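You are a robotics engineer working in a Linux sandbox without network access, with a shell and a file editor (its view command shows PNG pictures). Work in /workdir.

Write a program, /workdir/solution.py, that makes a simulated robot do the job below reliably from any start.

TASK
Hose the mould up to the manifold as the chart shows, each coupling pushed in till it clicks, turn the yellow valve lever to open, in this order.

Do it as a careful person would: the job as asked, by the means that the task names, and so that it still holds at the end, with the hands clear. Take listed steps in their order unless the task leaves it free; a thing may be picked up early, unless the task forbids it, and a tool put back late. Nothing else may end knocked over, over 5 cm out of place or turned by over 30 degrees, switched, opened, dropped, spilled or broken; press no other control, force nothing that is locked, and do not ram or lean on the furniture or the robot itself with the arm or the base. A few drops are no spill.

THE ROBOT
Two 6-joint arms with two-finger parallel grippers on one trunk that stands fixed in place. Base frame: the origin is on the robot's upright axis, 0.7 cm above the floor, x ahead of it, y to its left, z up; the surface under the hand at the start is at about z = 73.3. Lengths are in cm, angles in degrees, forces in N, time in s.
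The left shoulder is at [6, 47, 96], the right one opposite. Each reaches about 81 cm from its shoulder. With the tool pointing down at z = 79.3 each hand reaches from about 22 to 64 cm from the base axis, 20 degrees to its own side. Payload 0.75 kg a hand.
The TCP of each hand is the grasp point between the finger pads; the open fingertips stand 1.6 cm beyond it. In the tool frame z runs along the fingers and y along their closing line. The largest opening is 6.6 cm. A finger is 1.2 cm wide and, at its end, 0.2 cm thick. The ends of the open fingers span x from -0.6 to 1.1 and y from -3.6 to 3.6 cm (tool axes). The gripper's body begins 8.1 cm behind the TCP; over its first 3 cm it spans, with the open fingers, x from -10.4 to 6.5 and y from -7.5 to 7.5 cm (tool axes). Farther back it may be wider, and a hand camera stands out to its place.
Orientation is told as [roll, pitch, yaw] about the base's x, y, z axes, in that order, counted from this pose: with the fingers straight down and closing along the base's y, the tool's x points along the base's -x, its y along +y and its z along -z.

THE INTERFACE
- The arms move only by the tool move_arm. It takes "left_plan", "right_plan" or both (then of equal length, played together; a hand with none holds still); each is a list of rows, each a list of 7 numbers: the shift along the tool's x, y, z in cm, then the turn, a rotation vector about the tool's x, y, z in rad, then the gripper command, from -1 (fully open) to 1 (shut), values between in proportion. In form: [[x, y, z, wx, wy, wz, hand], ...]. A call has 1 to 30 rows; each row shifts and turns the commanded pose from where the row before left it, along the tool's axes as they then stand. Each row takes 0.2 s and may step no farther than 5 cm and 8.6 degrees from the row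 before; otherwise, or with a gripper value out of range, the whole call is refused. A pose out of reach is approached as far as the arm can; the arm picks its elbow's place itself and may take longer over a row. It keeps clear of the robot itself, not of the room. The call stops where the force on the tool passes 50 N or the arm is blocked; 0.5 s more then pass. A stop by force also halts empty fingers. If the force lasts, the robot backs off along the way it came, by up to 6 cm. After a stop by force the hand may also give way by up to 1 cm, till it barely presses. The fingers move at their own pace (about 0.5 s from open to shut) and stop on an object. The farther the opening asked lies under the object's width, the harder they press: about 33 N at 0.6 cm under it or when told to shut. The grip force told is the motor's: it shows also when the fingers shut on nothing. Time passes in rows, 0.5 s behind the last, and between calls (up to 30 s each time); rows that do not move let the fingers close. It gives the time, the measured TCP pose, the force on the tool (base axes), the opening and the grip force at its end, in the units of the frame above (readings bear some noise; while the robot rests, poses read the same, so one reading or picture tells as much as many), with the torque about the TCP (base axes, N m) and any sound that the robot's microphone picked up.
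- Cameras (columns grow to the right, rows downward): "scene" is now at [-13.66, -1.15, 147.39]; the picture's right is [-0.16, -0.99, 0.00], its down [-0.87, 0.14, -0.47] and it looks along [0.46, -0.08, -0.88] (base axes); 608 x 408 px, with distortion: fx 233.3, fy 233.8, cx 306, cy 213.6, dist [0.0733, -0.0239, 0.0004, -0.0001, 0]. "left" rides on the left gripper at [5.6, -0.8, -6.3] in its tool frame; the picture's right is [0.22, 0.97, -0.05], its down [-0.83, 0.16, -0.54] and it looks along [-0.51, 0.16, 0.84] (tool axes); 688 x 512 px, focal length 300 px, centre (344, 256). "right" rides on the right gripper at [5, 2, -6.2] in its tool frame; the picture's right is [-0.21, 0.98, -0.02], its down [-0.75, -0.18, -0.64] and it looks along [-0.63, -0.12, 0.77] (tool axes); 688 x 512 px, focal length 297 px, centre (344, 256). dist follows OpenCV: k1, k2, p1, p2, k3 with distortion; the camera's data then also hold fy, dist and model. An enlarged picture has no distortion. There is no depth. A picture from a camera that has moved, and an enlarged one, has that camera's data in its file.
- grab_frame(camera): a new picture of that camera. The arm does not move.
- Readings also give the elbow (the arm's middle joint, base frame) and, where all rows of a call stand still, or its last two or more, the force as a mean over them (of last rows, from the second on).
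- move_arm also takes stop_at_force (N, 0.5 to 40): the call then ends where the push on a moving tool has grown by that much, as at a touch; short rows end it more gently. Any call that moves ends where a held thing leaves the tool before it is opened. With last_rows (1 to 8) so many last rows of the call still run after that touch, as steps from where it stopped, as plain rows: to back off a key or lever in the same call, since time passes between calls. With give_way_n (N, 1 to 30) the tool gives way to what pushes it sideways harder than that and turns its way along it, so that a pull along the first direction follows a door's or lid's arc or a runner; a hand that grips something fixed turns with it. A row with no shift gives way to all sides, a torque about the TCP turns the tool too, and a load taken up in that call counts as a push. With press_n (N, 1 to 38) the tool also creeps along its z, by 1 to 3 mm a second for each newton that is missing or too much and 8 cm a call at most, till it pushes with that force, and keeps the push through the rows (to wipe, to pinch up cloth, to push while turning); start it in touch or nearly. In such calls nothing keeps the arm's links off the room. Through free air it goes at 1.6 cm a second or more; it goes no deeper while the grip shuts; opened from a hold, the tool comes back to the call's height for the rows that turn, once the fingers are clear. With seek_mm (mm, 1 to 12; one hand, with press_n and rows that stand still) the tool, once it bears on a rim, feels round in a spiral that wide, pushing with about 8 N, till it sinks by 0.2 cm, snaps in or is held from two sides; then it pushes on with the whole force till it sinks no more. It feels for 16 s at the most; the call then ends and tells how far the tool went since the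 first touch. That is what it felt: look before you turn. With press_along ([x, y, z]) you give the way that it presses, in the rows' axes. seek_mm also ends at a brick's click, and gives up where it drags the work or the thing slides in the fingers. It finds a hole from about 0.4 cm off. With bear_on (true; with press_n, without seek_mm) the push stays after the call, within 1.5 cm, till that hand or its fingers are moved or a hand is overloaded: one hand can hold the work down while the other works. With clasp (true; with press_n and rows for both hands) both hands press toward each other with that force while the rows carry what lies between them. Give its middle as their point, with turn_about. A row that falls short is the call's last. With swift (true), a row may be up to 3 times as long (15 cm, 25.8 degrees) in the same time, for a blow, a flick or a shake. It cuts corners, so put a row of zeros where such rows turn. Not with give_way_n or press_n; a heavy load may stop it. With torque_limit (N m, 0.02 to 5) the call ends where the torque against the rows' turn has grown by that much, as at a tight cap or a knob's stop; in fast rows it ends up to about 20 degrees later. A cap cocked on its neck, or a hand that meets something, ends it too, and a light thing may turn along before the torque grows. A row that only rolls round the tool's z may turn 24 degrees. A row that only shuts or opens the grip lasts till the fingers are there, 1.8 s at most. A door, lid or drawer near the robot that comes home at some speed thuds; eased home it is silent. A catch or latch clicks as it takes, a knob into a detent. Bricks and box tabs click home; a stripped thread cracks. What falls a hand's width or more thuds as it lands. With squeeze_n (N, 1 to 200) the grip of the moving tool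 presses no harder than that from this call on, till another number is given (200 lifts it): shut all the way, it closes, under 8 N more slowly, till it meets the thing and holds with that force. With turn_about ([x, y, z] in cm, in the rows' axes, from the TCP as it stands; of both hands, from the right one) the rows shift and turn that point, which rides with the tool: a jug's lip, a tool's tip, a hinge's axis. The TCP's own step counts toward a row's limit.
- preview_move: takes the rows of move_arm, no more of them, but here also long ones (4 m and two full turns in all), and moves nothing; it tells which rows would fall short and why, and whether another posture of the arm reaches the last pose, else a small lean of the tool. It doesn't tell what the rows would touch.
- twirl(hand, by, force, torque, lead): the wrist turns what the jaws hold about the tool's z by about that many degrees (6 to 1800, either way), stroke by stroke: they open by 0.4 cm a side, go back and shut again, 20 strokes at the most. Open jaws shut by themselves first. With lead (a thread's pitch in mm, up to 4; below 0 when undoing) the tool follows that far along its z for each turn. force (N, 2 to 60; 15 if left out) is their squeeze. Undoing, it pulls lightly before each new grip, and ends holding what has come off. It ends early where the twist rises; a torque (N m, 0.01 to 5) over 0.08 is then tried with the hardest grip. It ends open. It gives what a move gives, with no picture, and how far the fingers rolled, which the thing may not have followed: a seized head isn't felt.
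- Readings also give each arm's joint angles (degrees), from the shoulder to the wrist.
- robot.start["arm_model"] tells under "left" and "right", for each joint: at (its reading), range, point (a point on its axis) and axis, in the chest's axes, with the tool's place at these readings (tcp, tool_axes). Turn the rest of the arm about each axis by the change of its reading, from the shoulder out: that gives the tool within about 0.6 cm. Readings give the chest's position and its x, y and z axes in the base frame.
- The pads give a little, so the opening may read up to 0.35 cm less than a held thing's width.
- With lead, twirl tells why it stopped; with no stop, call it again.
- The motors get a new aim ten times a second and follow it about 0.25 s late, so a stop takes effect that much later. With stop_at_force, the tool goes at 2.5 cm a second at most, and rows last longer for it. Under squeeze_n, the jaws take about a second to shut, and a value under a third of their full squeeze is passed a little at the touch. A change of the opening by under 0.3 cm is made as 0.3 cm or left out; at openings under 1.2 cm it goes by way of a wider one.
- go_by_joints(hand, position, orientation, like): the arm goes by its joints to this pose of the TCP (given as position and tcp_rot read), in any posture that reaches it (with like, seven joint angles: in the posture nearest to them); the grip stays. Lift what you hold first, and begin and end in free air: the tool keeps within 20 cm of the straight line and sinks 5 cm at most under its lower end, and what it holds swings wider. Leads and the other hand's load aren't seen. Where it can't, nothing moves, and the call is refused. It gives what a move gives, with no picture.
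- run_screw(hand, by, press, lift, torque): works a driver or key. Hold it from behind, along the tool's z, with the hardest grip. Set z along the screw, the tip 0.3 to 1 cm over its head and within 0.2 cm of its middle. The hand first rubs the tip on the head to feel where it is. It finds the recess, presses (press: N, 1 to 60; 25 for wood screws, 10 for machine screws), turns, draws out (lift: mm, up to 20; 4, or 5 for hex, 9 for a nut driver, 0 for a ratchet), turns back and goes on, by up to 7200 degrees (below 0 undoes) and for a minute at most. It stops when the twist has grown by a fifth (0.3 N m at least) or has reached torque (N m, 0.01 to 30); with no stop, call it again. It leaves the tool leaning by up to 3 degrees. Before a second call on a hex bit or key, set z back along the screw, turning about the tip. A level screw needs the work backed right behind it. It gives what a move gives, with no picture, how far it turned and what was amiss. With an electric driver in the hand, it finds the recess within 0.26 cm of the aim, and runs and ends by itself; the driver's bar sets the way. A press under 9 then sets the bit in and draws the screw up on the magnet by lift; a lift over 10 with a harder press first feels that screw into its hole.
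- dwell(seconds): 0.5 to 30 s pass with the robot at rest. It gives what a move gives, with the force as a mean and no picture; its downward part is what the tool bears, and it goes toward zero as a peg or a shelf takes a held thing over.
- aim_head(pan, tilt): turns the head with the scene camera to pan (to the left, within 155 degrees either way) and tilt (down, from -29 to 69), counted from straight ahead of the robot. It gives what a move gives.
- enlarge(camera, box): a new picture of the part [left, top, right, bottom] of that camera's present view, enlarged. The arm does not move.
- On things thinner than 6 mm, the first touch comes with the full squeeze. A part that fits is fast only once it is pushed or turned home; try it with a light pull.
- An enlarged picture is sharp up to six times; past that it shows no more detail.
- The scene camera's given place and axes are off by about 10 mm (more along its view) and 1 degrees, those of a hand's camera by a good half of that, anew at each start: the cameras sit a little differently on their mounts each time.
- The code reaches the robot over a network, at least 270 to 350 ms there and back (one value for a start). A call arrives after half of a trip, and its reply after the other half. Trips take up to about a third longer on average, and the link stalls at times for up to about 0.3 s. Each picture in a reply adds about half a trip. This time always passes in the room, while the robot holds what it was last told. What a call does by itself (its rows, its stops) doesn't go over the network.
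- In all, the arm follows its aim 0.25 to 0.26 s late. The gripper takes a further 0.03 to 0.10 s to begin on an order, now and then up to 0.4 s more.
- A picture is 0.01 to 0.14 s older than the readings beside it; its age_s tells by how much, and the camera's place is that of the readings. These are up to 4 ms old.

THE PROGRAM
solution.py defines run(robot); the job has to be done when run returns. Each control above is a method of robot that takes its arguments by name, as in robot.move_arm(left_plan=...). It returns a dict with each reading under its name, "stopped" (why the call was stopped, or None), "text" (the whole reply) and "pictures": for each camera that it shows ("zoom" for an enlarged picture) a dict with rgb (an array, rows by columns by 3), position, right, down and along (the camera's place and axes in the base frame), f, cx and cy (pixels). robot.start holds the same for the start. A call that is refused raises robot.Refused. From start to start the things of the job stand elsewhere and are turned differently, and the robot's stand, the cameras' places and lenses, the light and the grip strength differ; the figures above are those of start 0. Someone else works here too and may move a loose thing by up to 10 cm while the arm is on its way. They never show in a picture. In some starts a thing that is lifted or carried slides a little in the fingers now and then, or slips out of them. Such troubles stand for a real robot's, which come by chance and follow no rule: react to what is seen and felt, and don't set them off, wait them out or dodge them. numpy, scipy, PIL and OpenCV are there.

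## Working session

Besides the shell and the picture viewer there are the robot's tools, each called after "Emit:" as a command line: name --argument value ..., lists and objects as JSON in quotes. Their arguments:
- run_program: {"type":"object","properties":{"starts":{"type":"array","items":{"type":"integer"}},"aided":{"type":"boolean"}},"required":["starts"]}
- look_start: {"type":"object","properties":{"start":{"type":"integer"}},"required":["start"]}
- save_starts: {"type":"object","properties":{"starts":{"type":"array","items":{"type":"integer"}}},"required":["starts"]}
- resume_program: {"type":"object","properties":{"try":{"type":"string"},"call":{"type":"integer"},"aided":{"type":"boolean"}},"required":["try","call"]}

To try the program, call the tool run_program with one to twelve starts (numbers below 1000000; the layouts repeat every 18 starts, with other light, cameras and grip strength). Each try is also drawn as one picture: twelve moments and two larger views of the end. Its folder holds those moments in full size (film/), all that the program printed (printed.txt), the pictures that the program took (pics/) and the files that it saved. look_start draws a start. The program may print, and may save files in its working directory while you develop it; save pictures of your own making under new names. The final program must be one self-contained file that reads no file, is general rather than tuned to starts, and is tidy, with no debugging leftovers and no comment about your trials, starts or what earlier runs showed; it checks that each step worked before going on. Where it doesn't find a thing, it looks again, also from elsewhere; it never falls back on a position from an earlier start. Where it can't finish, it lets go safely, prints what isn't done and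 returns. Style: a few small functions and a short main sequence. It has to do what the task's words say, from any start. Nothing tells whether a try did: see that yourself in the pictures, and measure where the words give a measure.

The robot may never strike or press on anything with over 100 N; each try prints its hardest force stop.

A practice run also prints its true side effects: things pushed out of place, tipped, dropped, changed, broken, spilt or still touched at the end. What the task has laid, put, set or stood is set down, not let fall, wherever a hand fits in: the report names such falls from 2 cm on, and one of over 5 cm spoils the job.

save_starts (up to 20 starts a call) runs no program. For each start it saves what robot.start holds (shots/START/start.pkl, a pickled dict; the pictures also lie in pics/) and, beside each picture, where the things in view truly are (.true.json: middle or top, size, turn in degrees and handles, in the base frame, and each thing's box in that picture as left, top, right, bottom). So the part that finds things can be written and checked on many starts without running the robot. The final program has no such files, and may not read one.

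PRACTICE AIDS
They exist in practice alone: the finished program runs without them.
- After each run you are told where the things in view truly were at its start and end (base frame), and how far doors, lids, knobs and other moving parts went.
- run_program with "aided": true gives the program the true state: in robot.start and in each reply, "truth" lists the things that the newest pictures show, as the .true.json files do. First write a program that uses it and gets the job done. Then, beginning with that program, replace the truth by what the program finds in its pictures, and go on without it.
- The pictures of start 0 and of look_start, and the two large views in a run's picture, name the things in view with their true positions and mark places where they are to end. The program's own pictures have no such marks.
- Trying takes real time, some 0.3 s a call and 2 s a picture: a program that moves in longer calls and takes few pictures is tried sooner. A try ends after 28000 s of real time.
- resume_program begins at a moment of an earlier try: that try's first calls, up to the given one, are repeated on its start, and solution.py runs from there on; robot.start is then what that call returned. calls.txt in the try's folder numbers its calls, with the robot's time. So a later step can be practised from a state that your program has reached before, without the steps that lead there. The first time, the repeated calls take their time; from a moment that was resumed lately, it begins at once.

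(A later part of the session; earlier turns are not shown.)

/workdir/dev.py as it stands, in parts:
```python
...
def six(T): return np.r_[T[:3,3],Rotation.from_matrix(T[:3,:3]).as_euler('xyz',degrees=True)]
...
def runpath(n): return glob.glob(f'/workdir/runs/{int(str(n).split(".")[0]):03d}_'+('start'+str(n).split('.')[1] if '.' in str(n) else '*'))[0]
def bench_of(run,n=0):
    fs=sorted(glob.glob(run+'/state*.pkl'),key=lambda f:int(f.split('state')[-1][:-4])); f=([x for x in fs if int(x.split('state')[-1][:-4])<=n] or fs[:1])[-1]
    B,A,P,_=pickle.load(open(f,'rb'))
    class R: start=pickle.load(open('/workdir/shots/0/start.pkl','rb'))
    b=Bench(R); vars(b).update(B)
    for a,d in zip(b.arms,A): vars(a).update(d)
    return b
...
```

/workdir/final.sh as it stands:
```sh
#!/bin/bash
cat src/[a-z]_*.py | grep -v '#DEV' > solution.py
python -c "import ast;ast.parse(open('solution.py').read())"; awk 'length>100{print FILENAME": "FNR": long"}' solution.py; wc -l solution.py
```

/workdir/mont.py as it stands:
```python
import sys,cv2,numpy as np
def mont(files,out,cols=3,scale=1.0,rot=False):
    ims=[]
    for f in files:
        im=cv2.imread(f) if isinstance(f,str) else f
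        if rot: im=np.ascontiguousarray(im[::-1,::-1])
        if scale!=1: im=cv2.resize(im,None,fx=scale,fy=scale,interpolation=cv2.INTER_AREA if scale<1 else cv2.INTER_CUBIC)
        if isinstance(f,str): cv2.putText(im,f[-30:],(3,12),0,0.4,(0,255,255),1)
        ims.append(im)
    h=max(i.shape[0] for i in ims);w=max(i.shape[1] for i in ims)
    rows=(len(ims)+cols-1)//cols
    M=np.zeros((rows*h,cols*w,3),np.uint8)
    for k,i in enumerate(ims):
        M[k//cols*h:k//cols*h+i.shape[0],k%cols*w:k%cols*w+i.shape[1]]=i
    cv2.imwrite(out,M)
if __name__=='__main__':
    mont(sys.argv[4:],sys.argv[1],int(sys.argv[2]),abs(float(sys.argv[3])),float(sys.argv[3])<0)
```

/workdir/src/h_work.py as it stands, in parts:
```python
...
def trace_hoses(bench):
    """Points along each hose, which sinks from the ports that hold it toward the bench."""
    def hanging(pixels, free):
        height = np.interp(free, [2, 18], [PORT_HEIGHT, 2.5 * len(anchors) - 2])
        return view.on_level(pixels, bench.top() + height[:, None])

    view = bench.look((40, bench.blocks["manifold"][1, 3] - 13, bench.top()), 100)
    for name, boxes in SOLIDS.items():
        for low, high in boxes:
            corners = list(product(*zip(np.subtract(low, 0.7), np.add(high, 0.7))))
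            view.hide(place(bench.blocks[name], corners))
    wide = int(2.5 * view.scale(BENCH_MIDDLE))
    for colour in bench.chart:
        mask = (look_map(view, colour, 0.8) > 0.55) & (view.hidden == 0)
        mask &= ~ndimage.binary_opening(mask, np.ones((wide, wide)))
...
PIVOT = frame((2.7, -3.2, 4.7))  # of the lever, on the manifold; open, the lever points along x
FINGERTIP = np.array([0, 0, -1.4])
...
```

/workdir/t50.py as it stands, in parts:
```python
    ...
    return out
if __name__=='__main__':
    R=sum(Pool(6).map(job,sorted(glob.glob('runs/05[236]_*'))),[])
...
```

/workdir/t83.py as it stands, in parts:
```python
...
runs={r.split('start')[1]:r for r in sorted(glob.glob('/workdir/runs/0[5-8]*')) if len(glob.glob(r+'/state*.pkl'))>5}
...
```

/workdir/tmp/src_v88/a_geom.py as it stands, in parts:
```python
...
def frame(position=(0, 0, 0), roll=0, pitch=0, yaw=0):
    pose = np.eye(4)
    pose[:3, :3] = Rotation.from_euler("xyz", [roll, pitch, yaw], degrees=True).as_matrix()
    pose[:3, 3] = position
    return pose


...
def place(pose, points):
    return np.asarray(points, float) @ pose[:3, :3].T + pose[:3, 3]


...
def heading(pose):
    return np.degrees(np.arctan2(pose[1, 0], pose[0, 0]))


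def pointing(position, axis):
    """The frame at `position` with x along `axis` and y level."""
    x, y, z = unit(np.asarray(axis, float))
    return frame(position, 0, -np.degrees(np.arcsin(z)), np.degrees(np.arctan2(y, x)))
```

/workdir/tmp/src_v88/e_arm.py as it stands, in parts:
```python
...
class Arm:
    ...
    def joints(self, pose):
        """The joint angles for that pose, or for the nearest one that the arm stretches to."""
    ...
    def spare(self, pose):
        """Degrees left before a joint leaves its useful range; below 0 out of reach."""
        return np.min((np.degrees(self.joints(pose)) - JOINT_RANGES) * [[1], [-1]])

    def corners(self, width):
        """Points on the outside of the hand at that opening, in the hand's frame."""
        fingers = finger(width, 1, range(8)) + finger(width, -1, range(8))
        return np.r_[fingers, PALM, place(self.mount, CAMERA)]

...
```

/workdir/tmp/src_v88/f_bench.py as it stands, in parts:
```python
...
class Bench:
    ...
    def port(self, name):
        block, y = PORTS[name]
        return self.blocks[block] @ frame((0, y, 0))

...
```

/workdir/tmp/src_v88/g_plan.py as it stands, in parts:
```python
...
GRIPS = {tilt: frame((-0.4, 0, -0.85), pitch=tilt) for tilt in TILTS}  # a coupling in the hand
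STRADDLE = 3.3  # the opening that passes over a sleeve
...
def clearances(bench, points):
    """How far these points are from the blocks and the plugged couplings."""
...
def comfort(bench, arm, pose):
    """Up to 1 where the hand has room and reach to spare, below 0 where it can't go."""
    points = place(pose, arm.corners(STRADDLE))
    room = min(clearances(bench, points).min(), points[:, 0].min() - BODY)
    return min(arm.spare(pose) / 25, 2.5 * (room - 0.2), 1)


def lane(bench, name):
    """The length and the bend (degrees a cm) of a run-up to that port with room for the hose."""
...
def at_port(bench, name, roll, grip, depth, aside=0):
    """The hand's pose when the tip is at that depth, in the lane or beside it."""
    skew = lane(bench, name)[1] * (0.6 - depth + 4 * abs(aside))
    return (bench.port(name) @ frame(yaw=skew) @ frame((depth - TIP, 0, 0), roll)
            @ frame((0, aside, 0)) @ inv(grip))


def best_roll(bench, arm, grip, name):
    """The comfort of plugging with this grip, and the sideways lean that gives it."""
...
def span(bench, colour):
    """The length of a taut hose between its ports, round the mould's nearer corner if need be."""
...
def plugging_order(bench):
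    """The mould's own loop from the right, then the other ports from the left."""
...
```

View /workdir/tmp/m.png

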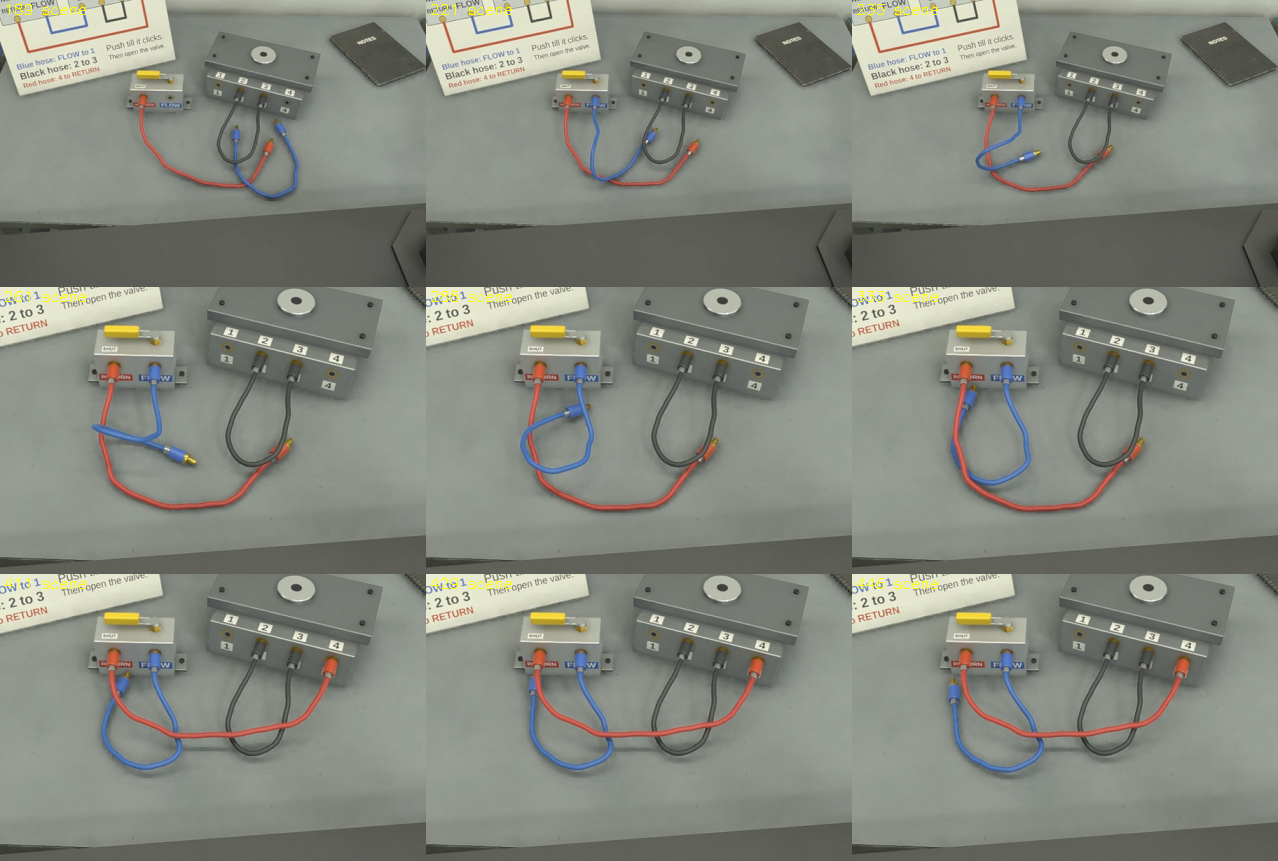

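```bash
cd /workdir && grep -l "rng\|random" m*.py t*.py | tr '\n' ' '; echo; for f in m2 m7 m8 m9; do echo "== $f"; cut -c1-160 $f.py | grep -v '^$' | head -14; done
```

```text
== m2
def run(robot):
    bench = restored(robot)
    try:
        for i in range(4):
            snapshot(bench); inspect(bench)
            try:
                step, port, end = next_step(bench, "2", [shift, shift] + [tug] * i)
                step(bench, port, end)
            except Failed as why: print(why); note('FAILED', str(why)[:60])
            clear_hands(bench)
            if "2" in bench.plugged: break
    except Failed as why: print(why)
    bench.look((48,-5,75),70)
== m7
def run(robot):
    bench=restored(robot); L,R=bench.arms; a=R; grip=GRIPS[16]; a.jaws=1.7
    lag=lambda: np.degrees(a.joints(a.aim)+a.offsets-a.angles())
    for name,roll,start,yaw in (('3',18,-3,0),('1',30,-1.4,0),('3',0,-3,60)):
        port=raised(bench.port(name),8)@frame(yaw=yaw); at=lambda d: port@frame((d-TIP,0,0),roll)@inv(grip)
        tip=lambda: place(inv(port)@a.pose()@grip,(TIP,0,0))
        a.move(raised(at(start),5),at(start)); d=a.joints(at(.5))-a.joints(at(-.5)); print(name,'rates',np.degrees(d))
        for k,step in ((0,.6),(1,.6),(1,1.2)):
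            a.lead=np.zeros(6); out=[]
            for i,depth in enumerate((-.6,-.6,-.6,0,-.6,.1,-.6,.9,-.6,0)):
                s=at(start)@twist(a.lead)
                a.move(a.pose_at(a.joints(s)-k*np.sign(d)*np.radians((.5,2.2,1.2,1.5,1.2,1.5))),step=1.2,rest=0); back=lag(); tb=tip()
                a.move(*[s][:k],at(depth)@twist(a.lead),step=step)
                if i<2: a.lead-=untwist(inv(at(depth))@a.pose())*(1,.7)[i]
== m8
def push_home(bench, arm, name, grip):
    port = bench.port(name)
    start, entered = inv(port) @ arm.pose(), tip_in(bench, arm, name, grip)[0]
    for i in range(24):
        force, roll = PLAN(i)
        advance = tip_in(bench, arm, name, grip)[0] - entered
        with suppress(Stopped):
            arm.press(port @ frame((advance, 0, 0), roll) @ start, port[:3, 3], force * port[:3, 0])
        note('push', force, roll, inv(port) @ arm.pose() @ grip @ frame((TIP, 0, 0)), arm['wrist_force'], arm['opening'])  #DEV
        if "snap" in arm.sounds or arm.reply["stopped"] or norm(arm["wrist_force"]) > 45:
            break
    print(arm.sounds, i)
    raise KeyError
def PLAN(i): return min(8 + 4 * i, 72), 1.5 * (i > 5) * (-1) ** i
== m9
def run(robot):
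    bench = restored(robot)
    try:
        if bench is None:
            bench = Bench(robot); survey(bench)
        bench.clicks={"3":24,"2":24}; hose_up(bench)
        snapshot(bench)
        open_valve(bench)
    except Failed as why: print(why)
    bench.look((48,-5,75),70)
```

```bash
cd /workdir && cat > t97.py <<'E'
from dev import *
from multiprocessing import Pool
def one(seed):
    rng=np.random.default_rng(seed); runs=sorted(glob.glob('/workdir/runs/09[15]*')); b=bench_of(runs[seed%len(runs)]); z=rng.uniform(78.7,80.6)
    M=frame((rng.uniform(44,54),rng.uniform(-2,15),z),yaw=rng.uniform(-7,7)); yaw=rng.uniform(-60,45); dx=rng.uniform(1.5,13)
    c=place(M,(2.7,1.6,0))+(dx,-24.4+.3*(dx-7)+rng.uniform(-1.8,1.8),0)
    b.blocks={'manifold':M,'mould':frame(c,yaw=yaw)@frame((-7.3,0,0))}; b.plugged=set(); bad=[]; 
    body=place(b.blocks['mould'],np.linspace((0,11.5,0),(15,13,0),15))
    loc=place(inv(M),body)
    if norm(loc-np.clip(loc,(0,-8.5,-6),(5.5,8.5,3)),axis=1).min()<0.5: return None
    cs={}
    for n in plugging_order(b):
        cs[n]=max(best_roll(b,a,g,n)[0] for a in b.arms for g in GRIPS.values()); b.plugged.add(n)
    arm=b.arms[0]; pivot=M@PIVOT
    def behind(angle):
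        tip = place(pivot @ frame(yaw=angle), (6.3, 0, -0.9))
        return frame(tip, 0, -42, heading(pointing(tip, tip - arm.shoulder))) @ frame(-FINGERTIP)
    sp=min(arm.spare(behind(a)) for a in range(0,135,10))
    return seed,six(M)[[0,1,5]].round(),six(b.blocks['mould'])[[0,1,5]].round(),{k:round(v,2) for k,v in cs.items() if v<=0.1},round(sp),round(span(b,'red'))
if __name__=='__main__':
    R=[r for r in Pool(os.cpu_count()).map(one,range(160)) if r]
    print(len(R))
    for r in sorted(R,key=lambda r:r[2][2]):
        if r[3] or r[4]<3 or r[5]>42: print(*r[1:3],{k:float(v) for k,v in r[3].items()},*r[4:])
E
time OMP_NUM_THREADS=1 python t97.py
```

```text
151
[44.  2. -2.] [ 47. -14. -60.] {} -4 20
[50.  7.  4.] [ 52. -10. -60.] {'1': 0.03} -2 21
[45.  4. -2.] [ 55. -13. -56.] {} -4 23
[53. 11. -7.] [ 57.  -5. -55.] {'2': 0.05, '1': -0.03} -2 22
[52.  7. -3.] [ 57. -11. -54.] {'1': -0.03} 0 23
[53. 12. -3.] [ 63.  -3. -52.] {'2': -0.03, '1': -0.03} -3 21
[54. 10.  3.] [ 57.  -8. -52.] {'1': -0.03} 0 22
[52. 12. -7.] [ 58.  -5. -52.] {'2': -0.03, '1': -0.03} -5 22
[49.  5. -1.] [ 55. -10. -52.] {'1': -0.03} -2 21
[45. 14. -6.] [ 46.  -5. -51.] {} -11 25
[53. -1. -3.] [ 56. -19. -51.] {} -1 24
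[50.  7. -5.] [ 61.  -7. -51.] {'2': -0.03, '1': -0.03} -2 21
[46. 12.  1.] [ 51.  -6. -50.] {'1': -0.03} -11 23
[49. 14.  6.] [ 48.  -5. -50.] {} -10 25
[48. 13.  3.] [ 59.  -2. -50.] {'2': -0.03, '1': -0.03} -8 21
[51.  4.  6.] [ 58. -12. -49.] {'1': -0.03} 0 21
[49.  5. -4.] [ 57. -11. -49.] {'1': -0.03} -1 22
[53. -1.  7.] [ 54. -18. -47.] {} -1 23
[49.  7. -3.] [ 49. -13. -46.] {} -5 27
[49.  8. -7.] [ 59. -10. -44.] {'1': -0.03} -6 25
[47.  5.  7.] [ 55. -13. -43.] {} -5 24
[45.  2. -4.] [ 53. -14. -42.] {} -2 23
[48.  7.  7.] [ 55. -12. -41.] {} -4 25
[52. -0. -2.] [ 53. -21. -40.] {} -1 28
[54.  1.  0.] [ 54. -18. -39.] {} -1 27
[49. 11.  2.] [ 48.  -9. -39.] {} -7 27
[46.  7. -2.] [ 49. -12. -37.] {} -6 27
[47.  3.  7.] [ 46. -16. -37.] {} -1 26
[47. 13.  7.] [ 47.  -4. -37.] {'1': 0.07} -10 25
[53. 11.  5.] [ 60.  -6. -36.] {'1': -0.03} -2 24
[52.  7.  7.] [ 58. -12. -35.] {} 0 27
[49. 10.  0.] [ 57.  -9. -35.] {'1': -0.03} -5 27
[52.  4.  2.] [ 59. -15. -34.] {} 2 27
[44. -0. -6.] [ 51. -17. -33.] {} -2 25
[48. 11.  1.] [ 56.  -5. -29.] {'1': -0.03} -7 25
[53. 11. -4.] [ 61.  -9. -28.] {'1': -0.03} -3 29
[49.  7.  4.] [ 56. -10. -28.] {'1': -0.03} -2 26
[54.  0.  6.] [ 56. -18. -27.] {'1': -0.32} -1 27
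[53.  3. -6.] [ 59. -15. -27.] {'1': 0.09} 1 27
[51. -1.  3.] [ 53. -19. -27.] {'1': -0.32} 2 27
[50.  2. -2.] [ 52. -17. -27.] {} 2 28
[46.  3.  6.] [ 50. -14. -27.] {} -4 26
[52. 10. -6.] [ 53. -10. -25.] {} -4 30
[53.  5. -4.] [ 61. -15. -25.] {} 1 30
[53.  1. -4.] [ 54. -19. -23.] {} -1 30
[53.  7.  5.] [ 57. -13. -21.] {} 0 29
[46.  8. -2.] [ 52.  -9. -21.] {'1': -0.03} -7 27
[51.  2. -5.] [ 57. -17. -21.] {'1': -0.06} 4 29
[49. 12. -2.] [ 48. -10. -19.] {} -7 32
[49. 11.  2.] [ 58.  -7. -19.] {'1': -0.03} -6 28
[54. -0.  0.] [ 54. -20. -18.] {} -1 30
[49.  0.  0.] [ 47. -23. -17.] {} 2 34
[53.  2. -2.] [ 56. -20. -17.] {} -1 32
[52.  9.  3.] [ 60.  -8. -14.] {'1': -0.04} -3 28
[46. 14.  2.] [ 49.  -8. -13.] {} -11 31
[46. -0.  2.] [ 54. -19. -12.] {} 0 29
[46.  0.  2.] [ 54. -19. -12.] {} -2 31
[47.  2.  3.] [ 46. -20. -12.] {} -2 33
[47.  5.  2.] [ 49. -16. -11.] {} -3 32
[51. -1.  2.] [ 58. -22. -10.] {} -1 33
[49. 13.  3.] [ 56.  -7. -10.] {} -8 31
[48. 10.  3.] [ 50. -13. -10.] {} -7 34
[53.  2. -4.] [ 58. -19.  -8.] {} -1 32
[49.  7.  3.] [ 47. -17.  -8.] {} -3 34
[53. 14.  6.] [56. -8. -7.] {} -6 33
[46. 12. -5.] [ 45. -11.  -6.] {} -9 34
[49. 11.  4.] [55. -9. -6.] {} -6 31
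[46.  8. -2.] [ 46. -14.  -6.] {} -6 33
[51.  7. -0.] [ 56. -16.  -4.] {} -1 35
[53.  3. -4.] [ 51. -21.  -4.] {} 1 35
[44. 15.  3.] [44. -8. -3.] {} -12 34
[52. 10. -7.] [ 59. -10.  -3.] {} -3 33
[54. -2. -4.] [ 58. -25.  -3.] {} -1 34
[47. -1.  1.] [ 53. -21.  -3.] {} 1 32
[50.  7. -7.] [ 58. -15.  -2.] {} -2 34
[48.  8.  0.] [ 52. -13.  -1.] {} -6 33
[49.  9.  2.] [ 52. -15.  -1.] {} -4 36
[44. -1.  1.] [ 44. -25.   1.] {} 1 35
[45.  2.  2.] [ 48. -20.   1.] {} -2 34
[50. 13. -3.] [51. -9.  2.] {} -8 35
[44. -2.  5.] [ 44. -24.   2.] {} 1 34
[47. 12.  1.] [ 53. -10.   2.] {} -9 34
[47. 12. -6.] [ 52. -12.   3.] {} -10 36
[45.  7. -3.] [ 47. -17.   3.] {} -7 36
[52. 11. -2.] [ 52. -15.   3.] {} -3 37
[49.  4.  1.] [ 49. -19.   3.] {} 0 34
[49. 15. -6.] [51. -8.  4.] {} -8 35
[45.  5.  3.] [ 50. -17.   4.] {} -5 35
[50. 10. -4.] [ 54. -13.   4.] {} -4 36
[50.  7.  7.] [ 53. -17.   5.] {} -3 35
[50. 10. -6.] [ 58. -12.   6.] {} -4 36
[48. 10.  5.] [ 51. -12.   7.] {} -6 34
[50.  7.  3.] [ 57. -15.   9.] {} -3 35
[50.  5.  2.] [ 47. -20.   9.] {} -1 36
[52. 14.  3.] [60. -9.  9.] {} -6 36
[51. 10.  3.] [ 49. -17.  10.] {} -5 38
[49.  6. -1.] [ 47. -18.  10.] {} -1 36
[45.  9. -0.] [ 42. -18.  11.] {} -8 40
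[50.  4. -2.] [ 58. -17.  12.] {} -1 35
[48. 13. -1.] [ 51. -11.  12.] {} -10 37
[50. 12. -3.] [ 52. -11.  12.] {} -8 36
[53. 11. -2.] [ 59. -11.  12.] {} -4 36
[51. 14. -6.] [59. -9. 13.] {} -6 37
[51. 11. -3.] [ 59. -12.  13.] {} -4 37
[51.  7. -1.] [ 49. -18.  13.] {} -2 37
[54.  7.  2.] [ 61. -17.  14.] {} 1 37
[47.  8.  4.] [ 54. -13.  15.] {} -5 35
[44.  2. -5.] [ 45. -23.  15.] {} -2 38
[51.  3.  7.] [ 54. -22.  18.] {} 1 38
[52.  8.  1.] [ 60. -16.  18.] {} -1 38
[51. 12. -5.] [ 49. -15.  19.] {} -4 40
[45.  3. -1.] [ 47. -24.  19.] {} -4 40
[46.  7.  2.] [ 44. -19.  21.] {} -7 38
[46. 13.  5.] [53. -9. 21.] {} -11 36
[45.  9.  6.] [ 53. -16.  21.] {} -10 38
[52.  9.  1.] [ 52. -19.  21.] {} -1 40
[48. -0.  1.] [ 56. -25.  22.] {} 2 39
[47.  2. -4.] [ 47. -23.  23.] {} 0 39
[46. -1.  3.] [ 50. -26.  25.] {} 1 38
[46.  4. -4.] [ 49. -21.  26.] {} -3 39
[53. 12. -3.] [ 61. -14.  28.] {} -4 40
[52. 11.  5.] [ 57. -15.  28.] {} -5 39
[45. -0. -2.] [ 48. -25.  28.] {} -2 38
[52.  0.  5.] [ 53. -26.  29.] {} 2 40
[53.  2. -4.] [ 52. -26.  29.] {} 1 42
[46.  1.  5.] [ 45. -27.  30.] {} -1 42
[52.  8.  6.] [ 56. -18.  31.] {} -1 39
[49.  6. -0.] [ 56. -21.  32.] {} -4 41
[47. 13. -4.] [ 53. -14.  32.] {} -10 42
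[48.  5. -2.] [ 48. -24.  35.] {} -2 44
[47.  0. -2.] [ 55. -28.  38.] {} 2 43
[46.  9.  3.] [ 53. -15.  38.] {} -9 40
[49.  4. -4.] [ 55. -24.  39.] {} -2 43
[44.  0. -1.] [ 45. -29.  41.] {} 0 45
[51.  3. -6.] [ 57. -24.  42.] {} 2 43
[52.  6. -6.] [ 54. -24.  42.] {} 0 45
[52.  9.  2.] [ 59. -19.  42.] {} -2 44
[50.  3. -6.] [ 56. -24.  42.] {} 2 42
[47.  4. -2.] [ 54. -22.  44.] {} -2 42
real	0m54.834s
user	1m47.355s
sys	0m0.527s
```

```bash
cd /workdir && grep -n "180" t*.py m*.py | cut -c1-170 | head; for f in t80 t81 t82 t83 t84 t85; do echo "== $f"; head -c 500 $f.py; echo; done
```

```text
t23.py:6:  for a,flip,plugged in ((b.arms[0],180,{'FLOW'}),(b.arms[1],0,set()),(b.arms[1],0,{'2','3'})):
t28.py:2:def G(t,flip,along=0): return frame((-0.4,0,-0.85),yaw=180*flip)@frame(pitch=t)@frame((along,0,0))
== t80
from dev import *
rows=[]
for run in sorted(glob.glob('/workdir/runs/0[5-7]*')):
    if not os.path.exists(run+'/notes.pkl') or not glob.glob(run+'/state*.pkl'): continue
    N=[n for n in pickle.load(open(run+'/notes.pkl','rb')) if n[1]=='lever']
    if not N: continue
    try: V=views(run)
    except Exception: continue
    for n in N:
        v,b,_,r=view_at(run,n[0],V)
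        t=[t for t in r['truth'] or [] if 'lever' in t['name']]
        rows.append((run[14:],n[0],n[3],V[n[0]][1],v.pose,b.
== t81
from dev import *
rows=pickle.load(open('tmp/levers.pkl','rb')); E=[]
spots = [(point, "brass", 1 / 9) for point in (5, 0, 0) + grid((1.5, 1.5), (0.5, 0.5), (0, 1))]
LEVER=join(line((2.8,s*0.7,0),(7.4,s*0.7,0),(0,s,0),'brass',15) for s in(-1,1))
for run,n,a,f,cam,man,t in rows:
    if t is None: continue
    v=load(f); v.pose=cam; pivot=man@PIVOT
    maps={"brass": look_map(v, "brass", 0.3 * v.scale(pivot[:3, 3]))}
    seen,h=fit(v,man,SHAPES['manifold'].outline,0.6,(0.5,0.5,0.2,0.1,0.1,1)); p2=
== t82
from dev import *
from plot import sheet
run=runpath('82.409'); V=views(run); b=bench_of(run); ims=[]
for a in b.arms: print(six(a.given_mount),six(a.mount))
n=min(k for k in V if V[k][0]=='right'); v=load(V[n][1]); a=b.arms[1]; v.pose=a.mount
print(n,V[n][2]['right_opening'])
p,h=fit(v,np.eye(4),SHAPES['fingers'].outline,0.05,[.01]*6); print(h.mean())
ims.append(draw(v,[(np.eye(4),SHAPES['fingers'].outline,h)]))
N=pickle.load(open(run+'/notes.pkl','rb'))
for k in (87,):
    v,b,a,r=view_at(run,
== t83
from dev import *
from multiprocessing import Pool
def mountfit(view):
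    shape = SHAPES["fingers"]
    places = grid((1.4, 0.1), (1.4, 0.1), (2.6, 0.2)) @ view.pose[:3, :3].T
    pose = coarse_pose(view, shape, places, [0], grain=0.08)
    pose, hits = fit(view, pose, shape.outline, 0.25, (2, 2, 2, 0.4, 0.4, 0.4))
    return (inv(pose) @ view.pose)[:3,3],hits.mean(),min(p.mean() for p in np.split(hits,[15,24,39,54,63]))
def one(run):
    out=[]
    try: V=views(run); b=bench_of(run)
    except
== t84
from dev import *
rows=[];tot=0
for run in sorted(glob.glob('/workdir/runs/0[4-8]*')):
    if int(run[14:17])<48 or not os.path.exists(run+'/notes.pkl') or not glob.glob(run+'/state*.pkl'): continue
    N=pickle.load(open(run+'/notes.pkl','rb'))
    S=[i for i,n in enumerate(N) if n[1]=='SNAP']
    for a,c in zip(S,S[1:]+[len(N)]):
        G={}
        for n in N[a:c]: G.setdefault(n[1],[]).append(n[2:])
        if 'PLAN' not in G or 'ends' not in G or ('SHIFT' in G and G['SHIFT'][0][1]=='TUG'):
== t85
from dev import *
from plot import sheet
run=runpath('88'); b=bench_of(run); a=b.arms[1]; aim=a.home
for l in pickle.load(open(run+'/log.pkl','rb')):
    r=l[3]
    if l[0]=='move_arm' and r['n']<=277:
        for i,row in enumerate(l[2]['right_plan']):
            aim=aim@twist(np.array(row[:6])*np.tile([-1,1,-1],2))
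            if r['n']==277 and i in(22,24,25,26,29): print(i+1,aim[:3,3],np.degrees(a.joints(aim)))
        if r['n']==277: print(r['right_torque'],r['time']-t)
        t=r['time']
```

```bash
cd /workdir && cat t28.py; cat > t98.py <<'E'
from dev import *
b=bench_of(runpath('51.44')); print(six(b.port('1')), [six(a.mount)[:3] for a in b.arms], b.arms[0].links)
for plugged in (set(),{'2','3'},{'2','3','RETURN','FLOW'}):
    b.plugged=plugged; print(plugged, lane(b,'1')); a=b.arms[0]
    for flip in (0,1):
      for t in (22,28,34,40,46,52,58):
        g=frame((-0.4,0,-0.85),yaw=180*flip)@frame(pitch=t); o=[]
        for roll in range(-48,49,6):
            P=[at_port(b,'1',0,frame(),d)@frame(roll=roll)@inv(g) for d in (-3,1.26)]
            o.append((min(comfort(b,a,p) for p in P),roll,min(a.spare(p) for p in P),min(clearances(b,place(p,a.corners(STRADDLE))).min() for p in P),np.degrees(a.joints(P[1])).round()))
        m=max(o,key=itemgetter(0))
        if m[0]>-0.02: print(flip,t,round(m[0],2),m[1],round(m[2]),round(m[3],1),m[4])
E
python t98.py
```

```text
from t2 import *
def G(t,flip,along=0): return frame((-0.4,0,-0.85),yaw=180*flip)@frame(pitch=t)@frame((along,0,0))
EXTRA=np.array([*product((3,5,7,9,10.4),(-2.2,0,2.2),[9.0])])
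def best(b,a,n,flip,along,depth=0.7):
    R=[]
    for t,r in product(range(-2,56,3),range(-42,43,6)):
        ps=[b.port(n)@frame((d-TIP,0,0),r)@inv(G(t,flip,along)) for d in(depth,1.3)]
        sp=min(a.spare(p) for p in ps); c=min(clearances(b,place(p,np.r_[a.corners(3.3),EXTRA])).min() for p in ps)
        R.append((round(min(sp/25,2.5*(c-.2),1),2),t,r,round(sp),round(c,1)))
    return max(R)
for s in(17,8):
    b,E=mk(s)
    for n in ('1234' if s==8 else '12'):
        b.plugged=set(PORTS)-{n}
        for a in b.arms:
            off=wrap(heading(b.port(n))-heading(pointing((0,0,0),b.port(n)[:3,3]-a.shoulder)))
            print(s,n,a.side[0],round(off),*[f"{'F' if f else 'N'}{al}:"+','.join(map(str,best(b,a,n,f,al))) for f in(0,1) for al in (0,0.7)])
[ 61.7   -1.97  79.15   0.     0.   -54.55] [array([-4.61, -1.06,  6.09]), array([-4.86,  1.37,  6.75])] [30.59 30.   19.98]
set() (1.4, 0)
{'3', '2'} (1.4, 0)
{'3', 'RETURN', '2', 'FLOW'} (1.4, 0)
```

```bash
cd /workdir && rm -rf tmp/src_v89 && cp -r src tmp/src_v89 && ./final.sh && cp solution.py tmp/final_v9.py && grep -nE "note\(|snapshot|truth|pickle|open\(" solution.py; diff tmp/final_v8.py solution.py; ls runs | grep -E "start6[3-9][0-9]$"; ls runs | tail -2
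```

```text
1556 solution.py
1214a1215,1221
> def aloft(bench, arm, pose):
>     """That pose raised clear of the work, and turned back where the last joint would run out."""
>     high = raised(pose, max(0, bench.top() + 22 - pose[2, 3]))
>     *joints, last = np.unwrap([arm.joints(pose), arm.joints(high)], axis=0)[1]
>     return arm.pose_at([*joints, np.clip(last, *np.radians(JOINT_RANGES[:, 5]))])
> 
> 
1226,1227c1233,1236
<             arm.move(raised(clear, max(0, bench.top() + 22 - clear[2, 3])), step=2, rest=0)
<             return arm.go_home()
---
>             arm.move(aloft(bench, arm, clear), step=2, rest=0)
>         with suppress(Stopped):
>             if arm.pose()[2, 3] > bench.top() + 16 and not arm.reply["stopped"]:
>                 return arm.go_home()
1239c1248
<     arm.move(raised(pose, max(0, bench.top() + 20 - pose[2, 3])), pose, rest=2)
---
>     arm.move(aloft(bench, arm, pose), pose, rest=2)
1353c1362,1363
<             drift = np.clip(tip_in(bench, arm, name, grip) * (0, 0.4, 0.3), -0.14, 0.14)
---
>             miss = tip_in(bench, arm, name, grip)
>             drift = 0.7 * drift + np.clip(miss * (0, 0.4, 0.3), -0.14, 0.14)
096_start588
097_start552
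```

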